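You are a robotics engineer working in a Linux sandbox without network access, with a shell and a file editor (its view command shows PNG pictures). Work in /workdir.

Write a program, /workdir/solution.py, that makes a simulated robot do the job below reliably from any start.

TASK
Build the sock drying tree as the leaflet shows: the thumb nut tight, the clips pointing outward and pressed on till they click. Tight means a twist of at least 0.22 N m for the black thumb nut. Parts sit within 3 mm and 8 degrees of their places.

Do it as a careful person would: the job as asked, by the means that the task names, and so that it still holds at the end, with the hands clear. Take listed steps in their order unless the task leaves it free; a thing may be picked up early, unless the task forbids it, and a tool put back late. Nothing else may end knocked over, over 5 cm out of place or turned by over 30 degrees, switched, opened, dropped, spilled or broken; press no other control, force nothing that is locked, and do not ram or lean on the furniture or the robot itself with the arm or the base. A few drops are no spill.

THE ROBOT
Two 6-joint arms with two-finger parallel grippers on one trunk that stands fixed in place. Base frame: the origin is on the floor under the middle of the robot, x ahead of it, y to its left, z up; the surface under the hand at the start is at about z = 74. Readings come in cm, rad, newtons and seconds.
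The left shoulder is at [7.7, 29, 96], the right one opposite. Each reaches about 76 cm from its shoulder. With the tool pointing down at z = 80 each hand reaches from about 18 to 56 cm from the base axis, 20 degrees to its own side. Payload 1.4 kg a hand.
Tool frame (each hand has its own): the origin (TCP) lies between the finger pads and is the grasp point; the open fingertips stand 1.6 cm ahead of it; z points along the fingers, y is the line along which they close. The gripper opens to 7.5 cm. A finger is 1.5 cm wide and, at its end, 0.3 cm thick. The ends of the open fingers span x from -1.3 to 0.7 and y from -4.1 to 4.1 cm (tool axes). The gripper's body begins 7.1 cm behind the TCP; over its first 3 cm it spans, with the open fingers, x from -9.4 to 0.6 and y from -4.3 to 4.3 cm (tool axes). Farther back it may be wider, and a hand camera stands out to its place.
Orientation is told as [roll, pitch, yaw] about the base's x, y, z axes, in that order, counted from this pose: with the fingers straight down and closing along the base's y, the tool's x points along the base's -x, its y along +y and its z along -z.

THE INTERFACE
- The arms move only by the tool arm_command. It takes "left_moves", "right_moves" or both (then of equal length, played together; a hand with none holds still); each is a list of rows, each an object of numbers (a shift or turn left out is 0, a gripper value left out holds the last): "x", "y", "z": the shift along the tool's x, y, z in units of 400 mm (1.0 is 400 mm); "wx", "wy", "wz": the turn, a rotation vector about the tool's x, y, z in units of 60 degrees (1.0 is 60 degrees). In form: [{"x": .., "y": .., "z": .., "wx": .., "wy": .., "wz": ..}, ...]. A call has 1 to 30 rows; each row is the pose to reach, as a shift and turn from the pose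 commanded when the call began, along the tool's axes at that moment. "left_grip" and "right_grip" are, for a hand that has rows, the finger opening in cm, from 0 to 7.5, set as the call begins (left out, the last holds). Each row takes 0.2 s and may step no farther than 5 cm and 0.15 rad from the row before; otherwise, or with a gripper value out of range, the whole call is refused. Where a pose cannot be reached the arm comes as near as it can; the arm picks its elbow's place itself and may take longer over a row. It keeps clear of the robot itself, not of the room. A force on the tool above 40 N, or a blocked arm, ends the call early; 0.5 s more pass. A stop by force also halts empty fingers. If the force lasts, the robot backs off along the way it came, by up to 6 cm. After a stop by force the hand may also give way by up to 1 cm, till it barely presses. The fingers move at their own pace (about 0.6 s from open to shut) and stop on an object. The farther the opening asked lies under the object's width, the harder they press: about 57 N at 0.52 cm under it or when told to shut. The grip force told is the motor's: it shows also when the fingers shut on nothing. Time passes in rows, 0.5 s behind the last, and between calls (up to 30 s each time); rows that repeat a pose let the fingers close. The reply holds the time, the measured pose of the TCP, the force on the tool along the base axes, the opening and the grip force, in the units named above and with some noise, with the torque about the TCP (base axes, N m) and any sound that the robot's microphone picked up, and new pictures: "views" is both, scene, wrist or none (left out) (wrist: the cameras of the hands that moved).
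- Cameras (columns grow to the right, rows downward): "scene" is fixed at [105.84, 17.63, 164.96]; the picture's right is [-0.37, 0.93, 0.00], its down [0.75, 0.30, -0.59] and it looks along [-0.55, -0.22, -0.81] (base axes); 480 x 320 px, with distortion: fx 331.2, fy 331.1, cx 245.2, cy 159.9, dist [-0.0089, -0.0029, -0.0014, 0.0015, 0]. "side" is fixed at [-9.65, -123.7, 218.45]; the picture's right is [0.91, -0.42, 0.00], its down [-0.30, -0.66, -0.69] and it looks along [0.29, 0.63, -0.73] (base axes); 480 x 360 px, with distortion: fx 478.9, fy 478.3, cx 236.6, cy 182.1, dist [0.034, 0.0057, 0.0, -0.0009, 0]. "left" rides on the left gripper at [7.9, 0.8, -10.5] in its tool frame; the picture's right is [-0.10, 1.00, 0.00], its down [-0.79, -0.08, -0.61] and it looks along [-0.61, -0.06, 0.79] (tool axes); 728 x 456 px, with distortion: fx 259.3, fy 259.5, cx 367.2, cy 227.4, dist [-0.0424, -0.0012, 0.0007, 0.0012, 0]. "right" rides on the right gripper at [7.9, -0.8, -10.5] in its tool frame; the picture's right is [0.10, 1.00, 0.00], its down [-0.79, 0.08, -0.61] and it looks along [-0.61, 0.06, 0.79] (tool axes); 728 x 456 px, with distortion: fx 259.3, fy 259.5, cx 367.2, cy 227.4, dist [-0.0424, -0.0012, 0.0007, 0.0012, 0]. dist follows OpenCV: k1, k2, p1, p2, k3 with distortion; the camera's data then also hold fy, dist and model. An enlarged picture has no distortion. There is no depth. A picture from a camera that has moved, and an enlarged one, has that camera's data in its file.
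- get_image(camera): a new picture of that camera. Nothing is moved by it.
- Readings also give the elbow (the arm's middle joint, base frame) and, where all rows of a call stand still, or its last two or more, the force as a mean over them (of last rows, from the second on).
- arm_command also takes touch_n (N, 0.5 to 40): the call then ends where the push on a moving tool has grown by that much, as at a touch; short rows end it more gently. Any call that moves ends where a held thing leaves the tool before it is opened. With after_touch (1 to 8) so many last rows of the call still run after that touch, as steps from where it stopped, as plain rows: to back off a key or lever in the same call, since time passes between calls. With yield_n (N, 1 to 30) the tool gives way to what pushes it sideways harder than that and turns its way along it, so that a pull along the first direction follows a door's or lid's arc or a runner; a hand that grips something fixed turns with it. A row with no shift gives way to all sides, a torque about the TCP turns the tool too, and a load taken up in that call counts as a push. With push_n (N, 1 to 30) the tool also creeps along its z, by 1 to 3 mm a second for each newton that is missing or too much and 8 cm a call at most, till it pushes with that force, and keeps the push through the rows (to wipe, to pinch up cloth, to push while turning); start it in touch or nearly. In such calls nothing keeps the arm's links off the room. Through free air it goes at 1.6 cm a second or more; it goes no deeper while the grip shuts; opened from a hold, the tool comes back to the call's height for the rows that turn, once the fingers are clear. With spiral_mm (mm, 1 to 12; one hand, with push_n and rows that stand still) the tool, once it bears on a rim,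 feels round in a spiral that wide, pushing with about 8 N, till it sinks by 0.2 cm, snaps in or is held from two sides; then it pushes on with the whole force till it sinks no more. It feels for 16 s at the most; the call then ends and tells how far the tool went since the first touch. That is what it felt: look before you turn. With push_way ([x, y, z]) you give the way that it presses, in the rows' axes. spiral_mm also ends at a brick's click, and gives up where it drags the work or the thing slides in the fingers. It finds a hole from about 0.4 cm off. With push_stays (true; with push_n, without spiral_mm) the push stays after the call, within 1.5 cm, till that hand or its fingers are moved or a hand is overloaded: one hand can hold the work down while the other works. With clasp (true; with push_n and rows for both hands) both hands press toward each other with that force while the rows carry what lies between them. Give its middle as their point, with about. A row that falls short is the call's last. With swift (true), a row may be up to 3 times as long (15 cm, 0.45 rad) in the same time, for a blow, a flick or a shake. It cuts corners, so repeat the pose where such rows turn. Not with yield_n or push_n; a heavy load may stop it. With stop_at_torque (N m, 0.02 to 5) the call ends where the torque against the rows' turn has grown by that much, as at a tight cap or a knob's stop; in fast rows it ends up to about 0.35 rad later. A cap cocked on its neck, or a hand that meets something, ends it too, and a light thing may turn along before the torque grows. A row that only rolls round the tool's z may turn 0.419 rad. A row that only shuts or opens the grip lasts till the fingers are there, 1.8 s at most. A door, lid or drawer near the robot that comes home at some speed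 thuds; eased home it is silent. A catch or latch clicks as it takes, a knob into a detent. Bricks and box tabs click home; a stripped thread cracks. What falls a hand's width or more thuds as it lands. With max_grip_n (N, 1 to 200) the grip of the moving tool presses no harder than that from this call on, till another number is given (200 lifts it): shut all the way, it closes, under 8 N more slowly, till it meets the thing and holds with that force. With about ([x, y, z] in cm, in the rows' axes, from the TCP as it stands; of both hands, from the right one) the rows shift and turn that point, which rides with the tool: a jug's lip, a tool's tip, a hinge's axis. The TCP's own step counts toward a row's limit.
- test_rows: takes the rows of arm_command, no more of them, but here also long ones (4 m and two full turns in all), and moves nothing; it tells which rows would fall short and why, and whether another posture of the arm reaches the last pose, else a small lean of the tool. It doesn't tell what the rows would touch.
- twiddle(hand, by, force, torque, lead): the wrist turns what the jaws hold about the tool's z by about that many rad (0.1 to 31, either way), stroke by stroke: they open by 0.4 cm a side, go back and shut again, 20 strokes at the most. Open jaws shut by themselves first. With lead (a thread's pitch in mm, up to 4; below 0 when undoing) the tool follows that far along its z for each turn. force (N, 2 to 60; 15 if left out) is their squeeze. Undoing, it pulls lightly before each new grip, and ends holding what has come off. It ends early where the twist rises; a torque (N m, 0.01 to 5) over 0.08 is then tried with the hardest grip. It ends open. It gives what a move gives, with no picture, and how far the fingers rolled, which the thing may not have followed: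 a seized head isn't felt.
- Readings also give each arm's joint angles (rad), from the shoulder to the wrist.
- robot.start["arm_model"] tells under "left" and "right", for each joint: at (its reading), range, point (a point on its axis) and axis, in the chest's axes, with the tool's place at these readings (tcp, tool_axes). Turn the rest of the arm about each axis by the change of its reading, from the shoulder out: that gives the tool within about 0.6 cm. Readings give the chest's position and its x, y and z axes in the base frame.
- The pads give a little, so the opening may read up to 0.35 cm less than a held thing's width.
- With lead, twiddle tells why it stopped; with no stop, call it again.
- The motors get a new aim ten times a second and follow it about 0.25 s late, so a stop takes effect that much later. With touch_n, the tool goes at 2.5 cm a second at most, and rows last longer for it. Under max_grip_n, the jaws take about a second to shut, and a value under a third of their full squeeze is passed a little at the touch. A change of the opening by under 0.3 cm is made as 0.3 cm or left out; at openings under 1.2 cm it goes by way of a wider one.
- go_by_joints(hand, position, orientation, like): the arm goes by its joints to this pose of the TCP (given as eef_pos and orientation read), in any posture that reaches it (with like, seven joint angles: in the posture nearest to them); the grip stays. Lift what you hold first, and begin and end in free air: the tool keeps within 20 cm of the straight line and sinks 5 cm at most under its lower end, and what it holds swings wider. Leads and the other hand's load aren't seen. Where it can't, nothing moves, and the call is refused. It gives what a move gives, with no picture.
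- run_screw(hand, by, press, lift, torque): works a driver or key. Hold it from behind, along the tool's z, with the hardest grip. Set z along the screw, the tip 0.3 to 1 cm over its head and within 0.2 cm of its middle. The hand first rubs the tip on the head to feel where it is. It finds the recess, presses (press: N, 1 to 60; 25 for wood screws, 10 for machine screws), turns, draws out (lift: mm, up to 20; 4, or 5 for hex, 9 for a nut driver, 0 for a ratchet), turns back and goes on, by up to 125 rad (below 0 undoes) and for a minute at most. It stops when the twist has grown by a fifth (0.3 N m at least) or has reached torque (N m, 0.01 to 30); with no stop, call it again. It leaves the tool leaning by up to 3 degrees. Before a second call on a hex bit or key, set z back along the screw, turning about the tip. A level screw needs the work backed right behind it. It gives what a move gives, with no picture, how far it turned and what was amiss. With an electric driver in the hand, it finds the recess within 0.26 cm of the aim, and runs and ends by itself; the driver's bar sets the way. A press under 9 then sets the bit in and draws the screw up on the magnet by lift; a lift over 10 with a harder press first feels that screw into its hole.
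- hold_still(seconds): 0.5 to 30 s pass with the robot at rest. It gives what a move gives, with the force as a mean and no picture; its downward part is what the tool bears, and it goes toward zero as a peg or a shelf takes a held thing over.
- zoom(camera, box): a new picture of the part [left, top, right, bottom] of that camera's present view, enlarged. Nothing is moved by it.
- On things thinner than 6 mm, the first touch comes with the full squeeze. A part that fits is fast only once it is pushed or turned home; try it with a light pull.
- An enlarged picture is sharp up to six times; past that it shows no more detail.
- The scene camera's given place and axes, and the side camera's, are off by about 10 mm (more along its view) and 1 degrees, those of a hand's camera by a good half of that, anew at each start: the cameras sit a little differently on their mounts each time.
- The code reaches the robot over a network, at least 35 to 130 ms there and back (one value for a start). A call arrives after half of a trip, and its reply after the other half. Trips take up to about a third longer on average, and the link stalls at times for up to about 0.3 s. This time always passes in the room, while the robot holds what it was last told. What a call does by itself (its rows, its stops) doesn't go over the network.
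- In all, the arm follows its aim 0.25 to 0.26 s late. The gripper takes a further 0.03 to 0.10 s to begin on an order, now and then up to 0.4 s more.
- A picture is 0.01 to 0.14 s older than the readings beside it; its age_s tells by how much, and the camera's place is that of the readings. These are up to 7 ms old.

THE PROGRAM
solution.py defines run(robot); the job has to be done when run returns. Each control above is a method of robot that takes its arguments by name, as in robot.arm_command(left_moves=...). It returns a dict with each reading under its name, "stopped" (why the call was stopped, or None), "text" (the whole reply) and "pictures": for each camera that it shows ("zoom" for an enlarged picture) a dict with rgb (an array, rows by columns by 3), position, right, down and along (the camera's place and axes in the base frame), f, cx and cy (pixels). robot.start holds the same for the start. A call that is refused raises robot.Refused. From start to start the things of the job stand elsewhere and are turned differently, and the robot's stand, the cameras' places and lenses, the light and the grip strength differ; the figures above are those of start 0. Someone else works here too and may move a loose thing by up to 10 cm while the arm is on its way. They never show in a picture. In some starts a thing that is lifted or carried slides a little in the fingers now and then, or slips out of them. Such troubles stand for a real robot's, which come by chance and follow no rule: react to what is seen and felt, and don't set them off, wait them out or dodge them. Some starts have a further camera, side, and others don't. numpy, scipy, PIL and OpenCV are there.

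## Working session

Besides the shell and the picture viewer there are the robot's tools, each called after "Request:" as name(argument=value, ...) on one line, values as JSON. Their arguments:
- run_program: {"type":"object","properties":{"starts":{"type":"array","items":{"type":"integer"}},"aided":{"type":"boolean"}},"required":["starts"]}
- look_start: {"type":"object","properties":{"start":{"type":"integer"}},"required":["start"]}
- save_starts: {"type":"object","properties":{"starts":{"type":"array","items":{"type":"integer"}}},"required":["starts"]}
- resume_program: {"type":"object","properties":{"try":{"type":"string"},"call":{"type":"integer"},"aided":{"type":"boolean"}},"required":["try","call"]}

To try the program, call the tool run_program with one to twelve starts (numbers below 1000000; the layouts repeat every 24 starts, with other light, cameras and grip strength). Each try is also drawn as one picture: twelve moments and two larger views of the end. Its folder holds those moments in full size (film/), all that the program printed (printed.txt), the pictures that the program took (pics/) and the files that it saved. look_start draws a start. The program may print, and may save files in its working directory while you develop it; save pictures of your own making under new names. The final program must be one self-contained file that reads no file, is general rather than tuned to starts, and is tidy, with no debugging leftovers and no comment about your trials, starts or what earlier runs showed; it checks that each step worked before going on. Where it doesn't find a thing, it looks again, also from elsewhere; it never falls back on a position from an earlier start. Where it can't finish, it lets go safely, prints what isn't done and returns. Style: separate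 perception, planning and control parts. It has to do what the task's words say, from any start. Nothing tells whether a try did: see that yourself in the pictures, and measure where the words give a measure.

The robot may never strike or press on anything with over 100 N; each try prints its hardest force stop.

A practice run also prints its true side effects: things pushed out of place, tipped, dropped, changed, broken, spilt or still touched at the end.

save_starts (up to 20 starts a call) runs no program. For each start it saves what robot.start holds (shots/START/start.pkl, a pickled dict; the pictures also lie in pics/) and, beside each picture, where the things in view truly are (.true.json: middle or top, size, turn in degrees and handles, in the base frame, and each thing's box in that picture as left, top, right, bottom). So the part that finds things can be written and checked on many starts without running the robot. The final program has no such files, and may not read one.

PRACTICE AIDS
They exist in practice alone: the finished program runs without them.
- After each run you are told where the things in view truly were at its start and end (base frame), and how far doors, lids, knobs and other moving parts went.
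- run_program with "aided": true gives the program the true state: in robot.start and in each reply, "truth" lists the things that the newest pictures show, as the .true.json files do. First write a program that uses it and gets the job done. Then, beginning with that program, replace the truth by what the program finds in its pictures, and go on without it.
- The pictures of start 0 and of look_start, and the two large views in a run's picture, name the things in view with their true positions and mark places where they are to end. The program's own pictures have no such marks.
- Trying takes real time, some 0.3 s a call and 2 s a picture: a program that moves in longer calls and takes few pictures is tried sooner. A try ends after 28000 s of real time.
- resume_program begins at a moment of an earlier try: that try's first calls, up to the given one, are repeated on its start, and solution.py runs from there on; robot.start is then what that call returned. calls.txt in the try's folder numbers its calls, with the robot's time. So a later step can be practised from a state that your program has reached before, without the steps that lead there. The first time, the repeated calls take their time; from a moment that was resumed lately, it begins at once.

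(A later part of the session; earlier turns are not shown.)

```bash
cd /workdir && cat src/a_geom.py src/c_parts.py
```

```text
"""Builds the sock drying tree: drip collar, hub, six arms, clamp collar, thumb nut, six clips.

Lengths are in cm, angles in rad, poses are 4 x 4 matrices in the base frame.
"""
import itertools
import math
from dataclasses import dataclass, replace
from functools import cached_property, lru_cache, partial

import cv2
import numpy as np
from scipy.ndimage import gaussian_filter1d, uniform_filter1d
from scipy.sparse.csgraph import dijkstra
from scipy.spatial import ConvexHull
from scipy.spatial.transform import Rotation

# ======================================================================================
# Geometry
# ======================================================================================

DEG = math.pi / 180
UP = np.array([0.0, 0.0, 1.0])
TABLE = 74.0
FINGERS_DOWN = np.diag([-1.0, 1.0, -1.0, 1.0])


def pose(position=(0, 0, 0), turn=(0, 0, 0)):
    """A pose from a position and a rotation vector."""
    T = np.eye(4)
    T[:3, :3] = cv2.Rodrigues(np.array(turn, float))[0]
    T[:3, 3] = position
    return T


def upright(position, yaw=0.0):
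    return pose(position, (0, 0, yaw))


def tool_pose(position, yaw=0.0, pitch=0.0, roll=0.0):
    """The fingers point down, and with a positive pitch also along the heading `yaw`."""
    return upright(position, yaw) @ pose(turn=(roll, 0, 0)) @ pose(turn=(0, -pitch, 0)) @ FINGERS_DOWN


def inverse(T):
    out = np.eye(4)
    out[:3, :3] = T[:3, :3].T
    out[:3, 3] = -T[:3, :3].T @ T[:3, 3]
    return out


def apply(T, points):
    return np.asarray(points, float) @ T[:3, :3].T + T[:3, 3]


def shifted(T, shift):
    out = T.copy()
    out[..., :3, 3] += shift
    return out


def turn_of(T):
    return Rotation.from_matrix(T[:3, :3]).as_rotvec()


def between(A, B):
    """Shift and turn, along the parent's axes, that lead from pose A to pose B."""
    return np.r_[B[:3, 3] - A[:3, 3], turn_of(B[:3, :3] @ A[:3, :3].T)]


def nudged(T, step):
    """The pose after a shift and a turn about its own origin, along the parent's axes."""
    out = pose(T[:3, 3] + step[:3], step[3:])
    out[:3, :3] = out[:3, :3] @ T[:3, :3]
    return out


def turned_about(T, point, turn):
    """The pose after a turn, along the parent's axes, about a point given in its own frame."""
    out = nudged(T, np.r_[0, 0, 0, turn])
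    return shifted(out, apply(T, point) - apply(out, point))


def lever(arm):
    """Maps the shift and turn of a rigid body at one point to those at a point so far away."""
    return np.block([[np.eye(3), np.cross(np.eye(3), arm).T], [np.zeros((3, 3)), np.eye(3)]])


def spread_of(T, shifts, turns):
    """Covariance of a pose whose standard deviations are given along the axes of T."""
    axes = np.kron(np.eye(2), T[:3, :3])
    return axes @ np.diag(np.r_[shifts, turns] ** 2) @ axes.T


def yaw_of(T):
    return math.atan2(T[1, 0] - T[0, 1], T[0, 0] + T[1, 1])


def tilt_of(T):
    return math.acos(min(1.0, max(-1.0, T[2, 2])))


def wrap(angle, period=2 * math.pi):
    return (angle + period / 2) % period - period / 2


def heading(angle):
    return np.array([math.cos(angle), math.sin(angle), 0.0])


def norm(v):
    return float(np.linalg.norm(v))


def apart(a, b):
    """Level distance of two points."""
    return math.hypot(a[0] - b[0], a[1] - b[1])


# ======================================================================================
# The parts of the kit. Each has its origin at the foot of its bore, with z up.
# ======================================================================================

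BASE_TOP, POST_TOP, HEX_TOP, STUD_TOP = 1.8, 12.0, 16.0, 18.2       # on the stand
DISC_TOP, PIN_RADIUS, PIN_TOP, SLEEVE_TOP = 0.6, 1.9, 1.89, 4.2     # on the hub
ARM_HEIGHT, PEG_AT, LEDGE_TOP, PEG_TOP = 1.4, 8.51, 0.436, 1.378    # on an arm
CLAMP_FOOT, CLAMP_TOP = DISC_TOP + ARM_HEIGHT, 2.4                  # on the hub, on itself
CLIP_TOP, WIRE_AT = 1.157, 2.4                                      # on a clip
THREAD, PITCH = 0.56, 0.1                                           # how far the nut is screwed, in all and in a turn
LEAFLET_WIDTH, LEAFLET_HEIGHT, LEAFLET_LEAN = 42.0, 32.0, 27 * DEG


def stand_shape():
    shape = Shape("grey", 0.3, coloured_up_to=BASE_TOP - 0.01)
    shape.rounded_disc(8.0, 0, BASE_TOP, 0.3)
    shape.spacing = 0.2
    shape.rod(0.785, BASE_TOP, POST_TOP)
    shape.ring(0.785, BASE_TOP + 0.03)
    shape.ring(0.785, POST_TOP)
    shape.cylinder(0.55, POST_TOP, HEX_TOP)
    shape.rod(0.29, HEX_TOP + 0.1, STUD_TOP - 0.15)
    shape.ring(0.18, STUD_TOP)
    return shape


def drip_shape():
    shape = Shape("white", 0.3)
    section = ((6.15, 1.22), (5.885, 1.22), (5.88, 0.0), (5.59, 0.42))
    for radius, z in section:
        shape.ring(radius, z)
    for k in range(20):
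        shape.hull([r * heading(a * 18 * DEG) + z * UP for a in (k, k + 1) for r, z in section])
    shape.cylinder(5.88, 0, 0.42)
    shape.spacing = 0.2
    shape.rod(1.49, 0.42, 3.0)
    for radius, z in ((1.49, 3.0), (0.835, 3.0), (1.49, 0.42)):
        shape.ring(radius, z)
    return shape


def hub_shape():
    shape = Shape("yellow", 0.3)
    shape.ring(6.6, 0.49)
    shape.ring(6.6, 0.05)
    shape.rod(6.6, 0.05, 0.49)
    shape.cylinder(6.3, 0, DISC_TOP)
    shape.rod(1.0, DISC_TOP, SLEEVE_TOP - 0.11)
    shape.ring(1.0, SLEEVE_TOP - 0.11)
    shape.path(hexagon(1.05, SLEEVE_TOP), closed=True)
    wedge = ((2.785, -0.805, 0), (3.607, -1.293, 0), (3.607, 1.293, 0), (2.785, 0.805, 0))
    for k in range(6):
        outline = apply(upright((0, 0, 0), (30 + 60 * k) * DEG), wedge)
        shape.path(outline + 1.56 * UP, closed=True)
        shape.path(outline + DISC_TOP * UP, closed=True)
        shape.prism(outline, DISC_TOP, 1.56)
        pin = PIN_RADIUS * heading(60 * k * DEG)[:2]
        shape.ring(0.2, PIN_TOP, pin)
        shape.cylinder(0.2, DISC_TOP, PIN_TOP, pin)
    return shape


def arm_shape():
    shape = Shape("green", 0.12)
    half, end = 0.58, 9.29
    top = ((0.5, 1.35), (3.0, 1.357), (4.4, 1.331), (5.8, 1.202), (7.58, 1.047))
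    shape.ring(0.71, 1.343, gap=0.95)
    shape.ring(0.71, 0, gap=0.95)
    shape.ring(0.338, 1.31)
    shape.rod(0.71, 0, 1.31)
    step = (top[-1], (top[-1][0], LEDGE_TOP), (end, LEDGE_TOP), (end, 0))
    for y in (half, -half):
        shape.path([(x, y, z) for x, z in top + step[1:] + ((0.5, 0),)])
    for x, z in step:
        shape.line((x, half, z), (x, -half, z))
    for near, far in zip(top, top[1:]):
        shape.hull([(x, y, share * z) for y in (half, -half) for x, z in (near, far) for share in (0, 1)])
    shape.prism([(x, y) for x in (7.5, end) for y in (half, -half)], 0, LEDGE_TOP)
    shape.rod(0.25, LEDGE_TOP, PEG_TOP - 0.08, (PEG_AT, 0))
    shape.ring(0.168, PEG_TOP, (PEG_AT, 0))
    return shape


def clamp_shape():
    shape = Shape("blue", 0.15)
    shape.rod(2.8, 0, 0.39)
    shape.rod(1.5, 0.39, 2.4)
    for radius, z in ((2.8, 0), (2.8, 0.39), (1.5, 0.39), (1.5, 2.4), (1.047, 2.4)):
        shape.ring(radius, z)
    return shape


def nut_shape():
    shape = Shape("dark", 0.1, roughness=0.1)
    shape.ring(1.6, 2.38)
    shape.ring(1.58, 0.05)
    shape.rod(1.665, 0.26, 2.08)
    shape.cylinder(1.58, 0.05, 2.38)
    return shape


def clip_shape():
    shape = Shape("orange", 0.08)
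    top = CLIP_TOP
    shape.ring(0.665, 1.14, gap=0.9)
    shape.ring(0.665, 0, gap=0.9)
    shape.ring(0.294, 1.11)
    shape.rod(0.665, 0, 1.11)
    side = [(0.45, 0.594), (3.64, 0.70), (5.03, 0.30)]
    outline = side + [(x, -y) for x, y in reversed(side)]
    for z in (0, top):
        shape.path([(x, y, z) for x, y in outline])
    for x, y in outline[1:-1]:
        shape.line((x, y, 0), (x, y, top))
    shape.prism(outline, 0, top - 0.01)
    shape.path([(2.2, 0.1, top), (0.674, 0.1, top), (0.674, -0.1, top), (2.2, -0.1, top)])
    for sign in (1, -1):
        shape.path([(2.89, sign * 0.1, top), (3.125, sign * 0.335, top), (3.4, sign * 0.06, top)])
    return shape


@dataclass(eq=False)
class Kind:
    name: str
    shape: Shape
    count: int
    period: float           # the turn after which it looks the same; 0 for a round part
    length: float           # seen from above
    middle: tuple           # of its coloured body
    solids: tuple           # for keeping clear: x from, x to, radius, top

    @property
    def slender(self):
        return self.period > 3

    @property
    def height(self):
        return max(solid[3] for solid in self.solids)

    def blocks(self, place):
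        return [block(place @ pose(((x0 + x1) / 2, 0, 0)), 0, top, radius, (x1 - x0) / 2) for x0, x1, radius, top in self.solids]

    def lookalikes(self, place):
        """The place, and those turned from it at which the part has the same outline but other detail."""
        return [place @ upright((0, 0, 0), turn * DEG) for turn in ((0, -12, 12, -24, 24) if 0 < self.period < 3 else (0,))]

    def tumbles(self, middle, yaw):
        """The ways in which it may have come to lie about a middle after a fall."""
        if self.slender:
            turns = [(roll, pitch, yaw / DEG + flip) for roll in range(0, 360, 45) for pitch in (-12, 0, 12) for flip in (0, 180)]
        else:
            tilts = (12, 25) if self.length > 8 else (25, 90, 123)
            turns = [(0, 0, 0), (180, 0, 0)] + [(0, tilt, way) for tilt in tilts for way in range(0, 360, 30)]
        return [pose(middle, turn) @ pose(-np.array(self.middle)) for turn in Rotation.from_euler("xyz", turns, degrees=True).as_rotvec()]

    @cached_property
    def probes(self):
        """A few points, spread evenly over its edges."""
        points = self.shape.points
        chosen, gap = [0], np.linalg.norm(points - points[0], axis=1)
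        while gap.max() > 0.7 and len(chosen) < 60:
            chosen.append(gap.argmax())
            gap = np.minimum(gap, np.linalg.norm(points - points[chosen[-1]], axis=1))
        return points[chosen]


STAND = Kind("stand", stand_shape(), 1, 0, 16.0, (0, 0, 1.2),
             ((0, 0, 8, BASE_TOP), (0, 0, 0.8, POST_TOP), (0, 0, 0.58, HEX_TOP), (0, 0, 0.3, STUD_TOP)))
DRIP = Kind("drip collar", drip_shape(), 1, 0, 12.3, (0, 0, 0.7), ((0, 0, 6.15, 1.22), (0, 0, 1.5, 3.0)))
HUB = Kind("hub", hub_shape(), 1, 60 * DEG, 13.2, (0, 0, 0.4),
           ((0, 0, 6.6, DISC_TOP), (0, 0, 3.85, 1.56), (0, 0, 2.2, PIN_TOP), (0, 0, 1.0, SLEEVE_TOP)))
ARM = Kind("arm", arm_shape(), 6, 360 * DEG, 10.0, (4.1, 0, 0.7), ((0, 8.7, 0.65, ARM_HEIGHT),))
CLAMP = Kind("clamp collar", clamp_shape(), 1, 0, 5.6, (0, 0, 0.6), ((0, 0, 2.8, 0.4), (0, 0, 1.5, 2.4)))
NUT = Kind("thumb nut", nut_shape(), 1, 0, 3.3, (0, 0, 1.2), ((0, 0, 1.7, 2.4),))
CLIP = Kind("clip", clip_shape(), 6, 360 * DEG, 5.7, (2.1, 0, 0.6), ((0, 4.4, 0.68, 1.2),))
KINDS = (STAND, DRIP, HUB, ARM, CLAMP, NUT, CLIP)
CLIP_ON_ITS_BACK = pose(CLIP_TOP * UP, (math.pi, 0, 0))


def turned_places(height, count):
    return [upright(height * UP, 2 * math.pi * k / count) for k in range(count)]


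# For each part: what it goes on, its possible places there, and the heights above such a place at which its bore meets something
MOUNTS = {
    DRIP: (STAND, turned_places(BASE_TOP, 24), [top - BASE_TOP for top in (STUD_TOP, HEX_TOP, POST_TOP)]),
    HUB: (STAND, turned_places(POST_TOP, 6), [STUD_TOP - POST_TOP, HEX_TOP - POST_TOP]),
    ARM: (HUB, [place @ pose((PIN_RADIUS, 0, 0)) for place in turned_places(DISC_TOP, 6)], [PIN_TOP - DISC_TOP]),
    CLAMP: (HUB, turned_places(CLAMP_FOOT, 24), [STUD_TOP - POST_TOP - CLAMP_FOOT, SLEEVE_TOP - CLAMP_FOOT]),
    NUT: (CLAMP, turned_places(CLAMP_TOP, 24), [STUD_TOP - POST_TOP - CLAMP_FOOT - CLAMP_TOP]),
    CLIP: (ARM, [pose((PEG_AT, 0, LEDGE_TOP))], [PEG_TOP - LEDGE_TOP]),
}


def leaflet_blocks(foot):
    """The board and its easel, from the middle of its lower edge, with x pointing behind it."""
    board = foot @ pose(turn=(0, LEAFLET_LEAN, 0)) @ pose((5, 0, 0))
    return [block(board, 0, LEAFLET_HEIGHT + 1, 0, 5.3, LEAFLET_WIDTH / 2 + 1),
            block(foot @ pose((11, 0, 0)), 0, 8, 0, 7, LEAFLET_WIDTH / 2 + 1)]
```

```bash
cd /workdir && cat src/h_plan.py
```

```text
# ======================================================================================
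# Planning: grasps, places to put things down, and ways that keep clear
# ======================================================================================

@dataclass(eq=False)
class Grasp:
    tool: np.ndarray        # in the part's frame
    width: float
    opening: float
    cost: float
    exact: bool = True      # fit for mounting the part, not only for carrying it
    rise: float = 3.5       # length of the straight way down to it
    skew: float = 0.0       # how far the closing fingers turn the part
    margin: float = 0.3     # room that the hand needs

    @classmethod
    def of(cls, held):
        return cls(inverse(held.place), held.width, held.width + 1.5, 0, margin=-0.15)

    @classmethod
    def for_laying(cls, held):
        """Sets a held part down as nearly upright as the hand can above the table; given in the frame of its resting place."""
        kind, balls, found = held.kind, hand_balls(held.width, 1), []
        leans = itertools.product(range(-40, 51, 5), (0, -20, 20, -40, 40, -58, 58))
        for tool in [inverse(held.place)] + [tool_pose((0, 0, 0), 0, pitch * DEG, roll * DEG) for pitch, roll in leans]:
            part = tool @ held.place
            middle, lowest = apply(part, kind.middle), apply(part, np.vstack(kind.shape.corners))[:, 2].min()
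            floor = min(lowest, (apply(tool, balls[:, :3])[:, 2] - balls[:, 3]).min() - 0.1)
            found.append(cls(inverse(laid_flat(kind, part, floor)) @ tool, held.width, min(OPEN, held.width + 1.5 - 0.8 * abs(tool[2, 1])),
                             tilt_of(part) / DEG + 30 * (middle[2] - floor - kind.middle[2]), margin=-0.15))
        return min(found, key=lambda grasp: grasp.cost)

    @cached_property
    def closed(self):
        """The tool in the part's frame once the fingers have turned it."""
        return turned_about(self.tool, (0, 0, PAD), -self.skew * UP)


@dataclass
class Pick:
    hand: "Hand"
    thing: Thing
    grasp: Grasp
    cost: float


def pinch(at, lowest, yaw, pitch, roll=0.0):
    """The tool pose with the pads at a point seen from above and the fingertips at a height."""
    tool = tool_pose((0, 0, 0), yaw, pitch, roll)
    tips = apply(tool, [(x, 0, FINGER_TIP) for x in (-FINGER_FRONT, FINGER_FRONT)])
    pad = apply(tool, (0, 0, PAD))
    return shifted(tool, (at[0] - pad[0], at[1] - pad[1], lowest - tips[:, 2].min()))


@lru_cache
def grasps_of(kind):
    pitches, yaws, flips = np.arange(-45, 51, 5), np.arange(0, 360, 15) * DEG, (0, math.pi)

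    def effort(pitch):
        return ((pitch - 3) / 18) ** 2

    if kind.slender:
        spots, ends, lowest, width = ((3.7, 4.7), (1.6, 6.6), 0.35, 1.16) if kind is ARM else ((1.15,), (1.15, 3.2), 0.25, 1.25)
        found = [Grasp(pinch((x, 0), lowest, flip, pitch * DEG), width, 3.0, effort(pitch) + flip / 4 + 0.1 * k)
                 for k, x in enumerate(spots) for flip in flips for pitch in pitches if -10 <= pitch <= 30]
        return found + [Grasp(pinch((x, 0), 0.25 if abs(skew) < 50 else 0.45, flip + skew * DEG, pitch * DEG), width, 3 + (skew / 32.5) ** 2,
                              effort(pitch) + abs(skew) / 8 + 6 * (abs(skew) > 60) + abs(x - kind.middle[0]) / 2, False, skew=skew * DEG)
                        for x in (kind.middle[0], *ends) for skew in (-68, -55, -40, -20, 0, 20, 40, 55, 68) for flip in flips for pitch in pitches]
    if kind is HUB:
        yaws = yaws[2::4]       # on the flats of its sleeve
    lowest, width, steepest, rise = {STAND: (10.3, 1.57, -1, 9.0), DRIP: (1.2, 2.98, -1, 4.0), HUB: (2.25, 1.8, 25, 4.0),
                                     CLAMP: (0.72, 3.0, 25, 3.5), NUT: (0.55, 3.35, 0, 3.5)}[kind]
    found = [Grasp(pinch((0, 0), lowest, yaw, pitch * DEG), width, width + 2.2, effort(pitch), 0 <= pitch <= steepest, rise)
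             for yaw in yaws for pitch in pitches]
    if kind is DRIP:
        found += [Grasp(upright((0, 0, 0), yaw) @ pinch((0, sign * 5.87), 0.6, 0, pitch * DEG), 0.27, 2.4, 2 * effort(pitch))
                  for yaw in yaws for sign in (1, -1) for pitch in pitches if -5 <= pitch <= 20]
    return found


@lru_cache
def toppled_grasps(kind):
    """Grasps on a part that lies on its side or back. Those from which it can be laid down more upright cost less."""
    if kind.slender:
        middle = np.array([kind.middle[0], 0, kind.height / 2])
        return [Grasp(pose(middle, (roll * DEG, 0, 0)) @ pinch((share * kind.length, 0), 0, flip, pitch * DEG), 1.25, 3.0,
                      abs(pitch) / 5 + 3 * abs(share), False)
                for roll in (90, 180, 270) for share in (-0.2, 0, 0.2) for flip in (0, math.pi) for pitch in range(-30, 41, 10)]
    height, width = {NUT: (1.2, 3.35), CLAMP: (0.2, 5.6)}.get(kind, (0, 0))
    return [Grasp(tool_pose(height * UP, yaw * DEG, pitch * DEG) @ pose((0, 0, -PAD)), width, min(OPEN, width + 2.2), abs(pitch) / 5, False)
            for yaw in range(0, 360, 15) for pitch in range(-175, 181, 5) if width]


class Planner:
    TRAVEL_MARGIN, RELEASE = 2.0, 0.8
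    CANOPY = {STAND: 1.0, DRIP: 1.0, HUB: 1.0, ARM: 11.8, CLAMP: 11.8, NUT: 11.8, CLIP: 16.0}  # tree's radius at that step

    def __init__(self, world, hands):
        self.world, self.hands = world, hands
        self.site = None        # the stand's place to be, while it is not yet there
        self.setbacks = []      # hands and tool poses at which a step has failed since the last part was mounted
        self.random = np.random.default_rng(0)

    def obstacles(self, hand, without=()):
        blocks = BODY + [block(pose((14, -42 * hand.side, 0)), 89, 140, 0, 22, 17)]
        if self.world.table is None:
            return blocks + [block(pose((60, 0, 0)), 0, TABLE + STUD_TOP, 0, 40, 90), block(pose((80, 0, 0)), 0, 106, 0, 20, 90)]
        return blocks + leaflet_blocks(self.world.table.leaflet) + self.world.blocks(without)

    def future_tree(self, kind):
        if self.site is None:
            return []
        return STAND.blocks(self.site) + [block(self.site, POST_TOP, POST_TOP + 2.5, self.CANOPY[kind])]

    def corridor(self):
        """The strip of table over which the stand will slide."""
        if self.site is None:
            return []
        start, end = self.world.loose(STAND)[0].place[:3, 3], self.site[:3, 3]
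        return [block(upright((start + end) / 2, math.atan2(*(end - start)[1::-1])), 0, 5, 8.0, apart(start, end) / 2)]

    @staticmethod
    def clearance(tools, balls, blocks):
        """For each tool pose, the least room between the balls and the blocks or the table."""
        centres = balls[:, :3] @ tools[:, :3, :3].swapaxes(1, 2) + tools[:, None, :3, 3]
        room = np.minimum(distances(centres, blocks).min(-1), centres[..., 2] - TABLE + 0.15)
        return (room - balls[:, 3]).min(-1)

    @staticmethod
    def balls(hand, opening, held=None):
        balls = hand_balls(round(opening, 1), hand.side)
        return np.vstack([balls, np.c_[apply(held.place, held.kind.probes), np.zeros(len(held.kind.probes))]]) if held else balls

    def strain(self, hand, tools, reserve=0.08):
        """Grows as the postures for these poses come near the arm's limits; infinite beyond them."""
        q = posture(tools, hand.side) - self.world.errors[hand.name][:6]
        room = np.minimum(q - JOINT_LOW, JOINT_HIGH - q)
        cost = (np.maximum(0.4 - room, 0) ** 2).sum(-1) * 20 + 0.2 * q[..., 5] ** 2
        return np.where((room > reserve).all(-1), cost, np.inf)

    def _line_strain(self, hand, tools, rise):
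        """The strain on the way up from each of the poses. Poses like those of setbacks count for more, or are barred."""
        failed = sum((np.linalg.norm(tools[..., :2, 3] - tool[:2, 3], axis=-1) < 2.5) & ((tools * tool)[..., :3, :3].sum((-1, -2)) > 2.93)
                     for name, tool in self.setbacks if name == hand.name)
        strain = np.maximum(self.strain(hand, tools), self.strain(hand, shifted(tools, np.multiply.outer(rise, UP))))
        return strain + np.where(failed < 2, 1.5 * failed, np.inf)

    def _line_room(self, hand, tool, rise, opening, blocks, fingers=True):
        tools = np.array([shifted(tool, height * UP) for height in np.linspace(0, rise, 2 + int(rise / 1.5))])
        balls = self.balls(hand, opening)
        return self.clearance(tools, balls if fingers else balls[balls[:, 3] > 0], blocks).min()

    def still_free(self, pick):
        hand, grasp, tool = pick.hand, pick.grasp, pick.thing.place @ pick.grasp.tool
        room = self._line_room(hand, tool, grasp.rise, grasp.opening, self.obstacles(hand, [pick.thing]))
        return self.strain(hand, tool, 0.03) < np.inf and room > grasp.margin - 0.3

    def has_room(self, hand, tool):
        """Whether the open hand can go to this pose."""
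        return self.strain(hand, tool) < np.inf and self._line_room(hand, tool, 0, OPEN, self.obstacles(hand)) > self.TRAVEL_MARGIN

    def picks(self, hand, kind, place, grasps, blocks):
        """The strain of each of the grasps that can be had on a part at a place."""
        strains = self._line_strain(hand, place @ np.array([grasp.tool for grasp in grasps]), [grasp.rise for grasp in grasps])
        return {grasp: strain for grasp, strain in zip(grasps, strains)
                if strain < np.inf and self._line_room(hand, place @ grasp.tool, grasp.rise, grasp.opening, blocks) > grasp.margin}

    def best_seat(self, hand, seats, grasp, blocks):
        """The least straining seat, with that strain, that a part held in this way can be put on."""
        rise = seats[0].gates[0] + 1.0
        strains = self._line_strain(hand, np.array([seat.place for seat in seats]) @ grasp.tool, rise)
        for k in np.argsort(strains)[:6]:
            if strains[k] < np.inf and self._line_room(hand, seats[k].place @ grasp.tool, rise, grasp.width + self.RELEASE, blocks) > grasp.margin:
                return seats[k], strains[k]
        return None, np.inf

    def tree_obstacles(self, hand, kind):
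        """What the hand has to keep clear of while it mounts a part."""
        return self.obstacles(hand, self.world.mounted({CLIP: ARM, NUT: CLAMP}.get(kind)))

    def mountings(self, kind):
        """For each hand, the grasps with which it can mount the part, each with the strain of that."""
        grasps, found = [grasp for grasp in grasps_of(kind) if grasp.exact], {}
        seats = self.world.free_seats(kind)
        for hand in self.hands:
            blocks = self.tree_obstacles(hand, kind)
            strains = {grasp: self.best_seat(hand, seats, grasp, blocks)[1] if seats else 0.0 for grasp in grasps}
            found[hand] = {grasp: strain for grasp, strain in strains.items() if strain < np.inf}
        return found

    def direct(self, things, mountings):
        """The best way to take one of the things straight to a seat."""
        found = [Pick(hand, thing, grasp, strain + 2 * options[grasp] + 2 * grasp.cost)
                 for hand, options in mountings.items() if options for thing in things
                 for grasp, strain in self.picks(hand, thing.kind, thing.place, list(options), self.obstacles(hand, [thing])).items()]
        return min(found, key=lambda pick: pick.cost, default=None)

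    def rescue(self, thing):
        """The least bad way to take a part that lies askew or hemmed in; the fingers may brush its neighbours."""
        grasps, found = grasps_of(thing.kind) if tilt_of(thing.place) < 45 * DEG else toppled_grasps(thing.kind), []
        for hand, grasp in itertools.product(self.hands, grasps):
            tool = thing.place @ grasp.tool
            if tool[2, 2] < -0.55 and (strain := self._line_strain(hand, tool, grasp.rise)) < np.inf:
                found.append(Pick(hand, thing, grasp, strain + grasp.cost + 5 * abs(tool[2, 1]) + 5 * (1 + tool[2, 2])))
        blocks, best = {hand: self.obstacles(hand, [thing]) for hand in self.hands}, None
        for pick, narrower in itertools.product(found, (0, 0.8)):
            hand, grasp = pick.hand, replace(pick.grasp, opening=pick.grasp.opening - narrower * (not pick.grasp.skew))
            line_room = partial(self._line_room, hand, thing.place @ grasp.tool, grasp.rise, grasp.opening, blocks[hand])
            room = min(grasp.margin, line_room())
            cost = pick.cost + 3 * narrower - 15 * room
            if room > -0.7 and (best is None or cost < best.cost) and line_room(fingers=False) > grasp.margin:
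                best = Pick(hand, thing, replace(grasp, margin=room), cost)
        return best

    def in_the_path(self, thing):
        return thing.kind is not STAND and distances(apply(thing.place, thing.kind.probes), self.corridor()).min() < 1.5

    def in_the_way(self, thing):
        """Whether a part lies in the stand's path, or out of reach once the tree stands."""
        if self.in_the_path(thing):
            return True
        gone = [thing] + self.world.loose(STAND)
        for hand in self.hands:
            picks = self.picks(hand, thing.kind, thing.place, grasps_of(thing.kind), self.obstacles(hand, gone) + self.future_tree(thing.kind))
            if sum(strain + grasp.cost < 5 for grasp, strain in picks.items()) >= 3:
                return False
        return apart(thing.middle, self.site[:3, 3]) < 32

    def free_places(self, kind, without):
        """Places on the table with room for a part."""
        yaws = np.arange(0, 360, 20) * DEG
        spots = np.array([(x, y, TABLE) for x in np.arange(24, 62, 3.0) for y in np.arange(-66, 67, 3.0)])
        turns = np.array([upright((0, 0, 0), yaw) @ pose((-kind.middle[0], 0, 0)) for yaw in yaws])
        places = shifted(np.tile(turns, (len(spots), 1, 1)), np.repeat(spots, len(turns), 0))
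        outline = kind.probes[ConvexHull(kind.probes[:, :2]).vertices]
        points = np.vstack([outline, kind.middle]) @ places[:, :3, :3].swapaxes(1, 2) + places[:, None, :3, 3]
        room = distances(points, self.obstacles(self.hands[0], without) + self.corridor()).min((1, 2))
        room = np.minimum(room, self.world.table.from_edge(points).min(1) - 0.5)
        return places[room > 2.8], room[room > 2.8]

    def staging(self, thing, mountings):
        """The best way to take a part so as to lay it down where it can be taken for mounting."""
        picks = []
        for hand in self.hands:
            strains = self.picks(hand, thing.kind, thing.place, grasps_of(thing.kind), self.obstacles(hand, [thing]))
            picks += sorted((Pick(hand, thing, grasp, strain + grasp.cost) for grasp, strain in strains.items()), key=lambda pick: pick.cost)[:12]
        return self.resting_place(thing, picks, mountings)[0]

    def resting_place(self, thing, picks, mountings=None):
        """The best of the picks for laying the part down, and the place for that: one that serves the mountings."""
        kind, ways = thing.kind, []
        places, room = self.free_places(kind, [thing])
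        blocks = {hand: self.obstacles(hand, [thing]) for hand in self.hands}
        onward = np.maximum(5 - room, 0) * 0.5 + (self._onward_costs(kind, places, mountings) if mountings else 0)
        onward += np.linalg.norm(places[:, :2, 3] - thing.place[:2, 3], axis=1) / 25
        for pick in picks:
            costs = pick.cost + self._line_strain(pick.hand, places @ pick.grasp.closed, pick.grasp.rise) + onward
            ways += [(costs[k], pick, k) for k in np.argsort(costs)[:400] if costs[k] < np.inf]

        @lru_cache(maxsize=None)
        def serves(k):
            return not mountings or any(self.picks(hand, kind, places[k], list(options), blocks[hand] + self.future_tree(kind))
                                        for hand, options in mountings.items() if options)

        for cost, pick, k in sorted(ways, key=lambda way: way[0]):
            hand, grasp = pick.hand, pick.grasp
            if self._line_room(hand, places[k] @ grasp.closed, grasp.rise, grasp.opening, blocks[hand]) > grasp.margin and serves(k):
                return Pick(hand, thing, grasp, cost), places[k]
        return None, None

    def _onward_costs(self, kind, places, mountings):
        costs = np.full(len(places), np.inf)
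        for hand, options in mountings.items():
            for grasp in sorted(options, key=lambda each: each.cost + options[each])[:40]:
                costs = np.minimum(costs, self.strain(hand, places @ grasp.tool) + grasp.cost + options[grasp])
        tree = self.world.mounted(STAND)[0].place if self.site is None else self.site
        middles = places[:, :3, :3] @ kind.middle + places[:, :3, 3]
        return costs + np.maximum(self.CANOPY[kind] + 13 - np.linalg.norm(middles[:, :2] - tree[:2, 3], axis=1), 0)

    def drag(self, stand):
        """How to take the stand by its post, and the place as near to its site as that hand can slide it."""
        way = self.site[:3, 3] - stand.place[:3, 3]
        for share in (1, 0.75, 0.5, 0.3):
            goals = np.array([shifted(stand.place @ upright((0, 0, 0), yaw * DEG), share * way) for yaw in range(-40, 41, 10)])
            found = []
            for hand in self.hands:
                blocks = self.obstacles(hand, [stand])
                for grasp, strain in self.picks(hand, STAND, stand.place, grasps_of(STAND), self.obstacles(hand)).items():
                    costs = strain + 0.3 * grasp.cost + self._line_strain(hand, goals @ grasp.tool, grasp.rise) + np.abs(np.linspace(-1, 1, 9))
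                    if costs.min() < np.inf and self._line_room(hand, goals[costs.argmin()] @ grasp.tool, grasp.rise, grasp.opening, blocks) > 0:
                        found.append((Pick(hand, stand, grasp, costs.min()), goals[costs.argmin()]))
            if found:
                return min(found, key=lambda each: each[0].cost)
        return None, None

    def lookouts(self, point, hands, distances):
        """Hands and tool poses, the best first and all from different sides, that show a point between the open fingers."""
        found = []
        for hand in hands:
            bearing = math.atan2(*(point - shoulder(hand.side))[1::-1])
            tools = np.array([tool_pose(point, bearing + yaw * DEG, pitch * DEG) @ pose((0, 0, -distance))
                              for yaw in range(-90, 91, 15) for pitch in (0, 10, 20, 30, 45) for distance in distances])
            costs = self.strain(hand, tools) + np.linalg.norm(tools[:, :3, 3] - point, axis=1) / 10 + 3 * (1 + tools[:, 2, 2])
            costs[self.clearance(tools, self.balls(hand, OPEN), self.obstacles(hand)) < self.TRAVEL_MARGIN] = np.inf
            found += [(cost, hand, tool) for cost, tool in zip(costs, tools) if cost < np.inf]
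        chosen = []
        for _, hand, tool in sorted(found, key=lambda each: each[0]):
            if all(tool[:3, 1] @ other[:3, 1] < math.cos(25 * DEG) for _, other in chosen):
                chosen.append((hand, tool))
        return chosen

    def ground_under(self, point):
        """Where something that falls from this point would land first: in the tree or on the table."""
        hubs = [hub for hub in self.world.mounted(HUB) if apart(hub.middle, point) < 10 and point[2] > hub.middle[2] - 2]
        return np.array([*point[:2], hubs[0].middle[2] + 2 if hubs else TABLE])

    def stroke(self, nut):
        """The hand that can turn the nut farthest in one go, its grasp at the start of that, and the angle."""
        grasps, axis, found = [grasp for grasp in grasps_of(NUT) if grasp.exact], upright(nut.place[:3, 3]), []
        angles = np.arange(0, 230, 10) * DEG
        turned = np.array([axis @ upright((0, 0, 0), -angle) for angle in angles])
        for hand in self.hands:
            blocks = self.obstacles(hand, [nut, nut.seat.anchor])
            for grasp in self.picks(hand, NUT, axis, grasps, blocks):
                tools = turned @ grasp.tool
                free = (self.strain(hand, tools) < 3) & (self.clearance(tools, self.balls(hand, grasp.opening), blocks) > 0.3)
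                found.append((hand, grasp, angles[max(np.cumprod(free).sum() - 1, 0)]))
        return max(found, key=lambda each: each[2], default=(None, None, 0))

    def way_out(self, hand, least=0.0):
        """The pose straight above the tool at which the hand and its load are clear, as far as the arm reaches."""
        heights = np.arange(0, 20, 0.5)
        tools = shifted(np.tile(hand.tool, (len(heights), 1, 1)), heights[:, None] * UP)
        count = 1 + np.cumprod(self.strain(hand, tools[1:], 0.0) < np.inf).sum()
        room = self.clearance(tools, self.balls(hand, hand.width, hand.held), self.obstacles(hand))
        return tools[(np.minimum(room, 1.5) + 2 * np.minimum(heights, least) - 0.01 * heights)[:count].argmax()]

    def depth_below(self, hand):
        """How far the hand can sink before it or its load meets something."""
        depths = np.arange(0, 30, 0.25)
        tools = shifted(np.tile(hand.tool, (len(depths), 1, 1)), -depths[:, None] * UP)
        free = self.clearance(tools, self.balls(hand, hand.width, hand.held), self.obstacles(hand)) > 0.2
        return depths[np.argmin(free & np.isfinite(posture(tools, hand.side)).all(1))]

    def viewpoint(self, hand, eyes, entry, anchor):
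        """A tool pose near the entry from which the anchor shows well past the hand and its load."""
        tools = np.array([shifted(entry, entry[:3, :2] @ (back, aside) * (1, 1, 0) + up * UP) for back in (-3, 0, 3, 6)
                          for aside in (-13, -8, -4, 0, 4, 8, 13) for up in (0.5, 3)])
        usable = (self.strain(hand, tools) < np.inf) & (self.clearance(tools, self.balls(hand, hand.width, hand.held), self.obstacles(hand)) > 1.0)
        points = apply(anchor.place, anchor.kind.probes)

        def worth(tool):
            lens = eyes.lens(hand, tool)
            shown = lens.shows(lens.pixels(points)) & lens.unhidden(points, eyes.blockers(hand, anchor, tool))
            return shown.mean() - 0.03 * norm(tool[:3, 3] - entry[:3, 3])

        return max(tools[usable], key=worth, default=entry)

    def route(self, hand, goal):
        """Postures from where the hand is to the goal posture, with as much room to spare as can be had."""
        return next((way for share in (1, 0.6, 0.35) if (way := self._route(hand, goal, share * self.TRAVEL_MARGIN))), None)

    def _route(self, hand, goal, margin):
        balls, blocks = self.balls(hand, max(hand.width, hand.opening), hand.held), np.array(self.obstacles(hand))
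        errors = self.world.joint_errors(hand.name, hand.q)
        ends = np.array([hand.q, goal])
        end_tools = forward(ends + errors, hand.side)
        end_room = self.clearance(end_tools, balls, blocks)

        def free(postures):
            tools = forward(postures + errors, hand.side)
            gone = np.linalg.norm(tools[:, None, :3, 3] - end_tools[:, :3, 3], axis=-1)
            return self.clearance(tools, balls, blocks) > np.minimum(margin, (end_room + 0.1 * margin * gone - 0.15).min(1))

        def open_between(a, b):
            return free(np.linspace(a, b, 3 + int(np.abs(b - a) @ (45, 45, 30, 25, 20, 12) / 1.5))).all()

        if open_between(*ends):
            return list(ends)
        lifted = posture(np.array([shifted(tool, h * UP) for tool in end_tools for h in (2, 5, 9, 14, 19)]), hand.side) - errors
        for scatter, count in ((0.2, 120), (0.35, 200), (0.5, 300)):
            noise = self.random.normal(0, scatter, (count, 6)) * (0.8, 1, 1, 0.6, 0.2, 0.8) - (0, 0.6 * scatter, 0, 0, 0, 0)
            noise[:, 3] -= noise[:, 1] + noise[:, 2]
            nodes = np.vstack([lifted, ends[0] + self.random.uniform(-0.1, 1.1, (count, 1)) * (ends[1] - ends[0]) + noise])
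            nodes = nodes[((nodes > JOINT_LOW + 0.06) & (nodes < JOINT_HIGH - 0.06)).all(1)]
            nodes = np.vstack([ends, nodes[free(nodes)]])
            way = self._shortest(nodes, forward(nodes, hand.side), open_between)
            if way:
                return way
        return None

    @staticmethod
    def _shortest(nodes, tools, open_between):
        """From the first node to the second; a link is only checked once the shortest way runs over it."""
        marks = np.c_[tools[:, :3, 3], 12 * tools[:, :3, 2], 6 * tools[:, :3, 0]]
        lengths, checked = np.linalg.norm(marks[:, None] - marks, axis=-1) + 1, set()
        for _ in range(500):
            before = dijkstra(lengths, indices=0, return_predecessors=True)[1]
            way = [1]
            while way[-1] > 0:
                way.append(before[way[-1]])
            if way[-1] < 0:
                return None
            for a, b in zip(way, way[1:]):
                if (a, b) not in checked and not open_between(nodes[a], nodes[b]):
                    lengths[a, b] = lengths[b, a] = np.inf
                    break
                checked.add((a, b))
            else:
                return list(nodes[way[::-1]])
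        return None
```

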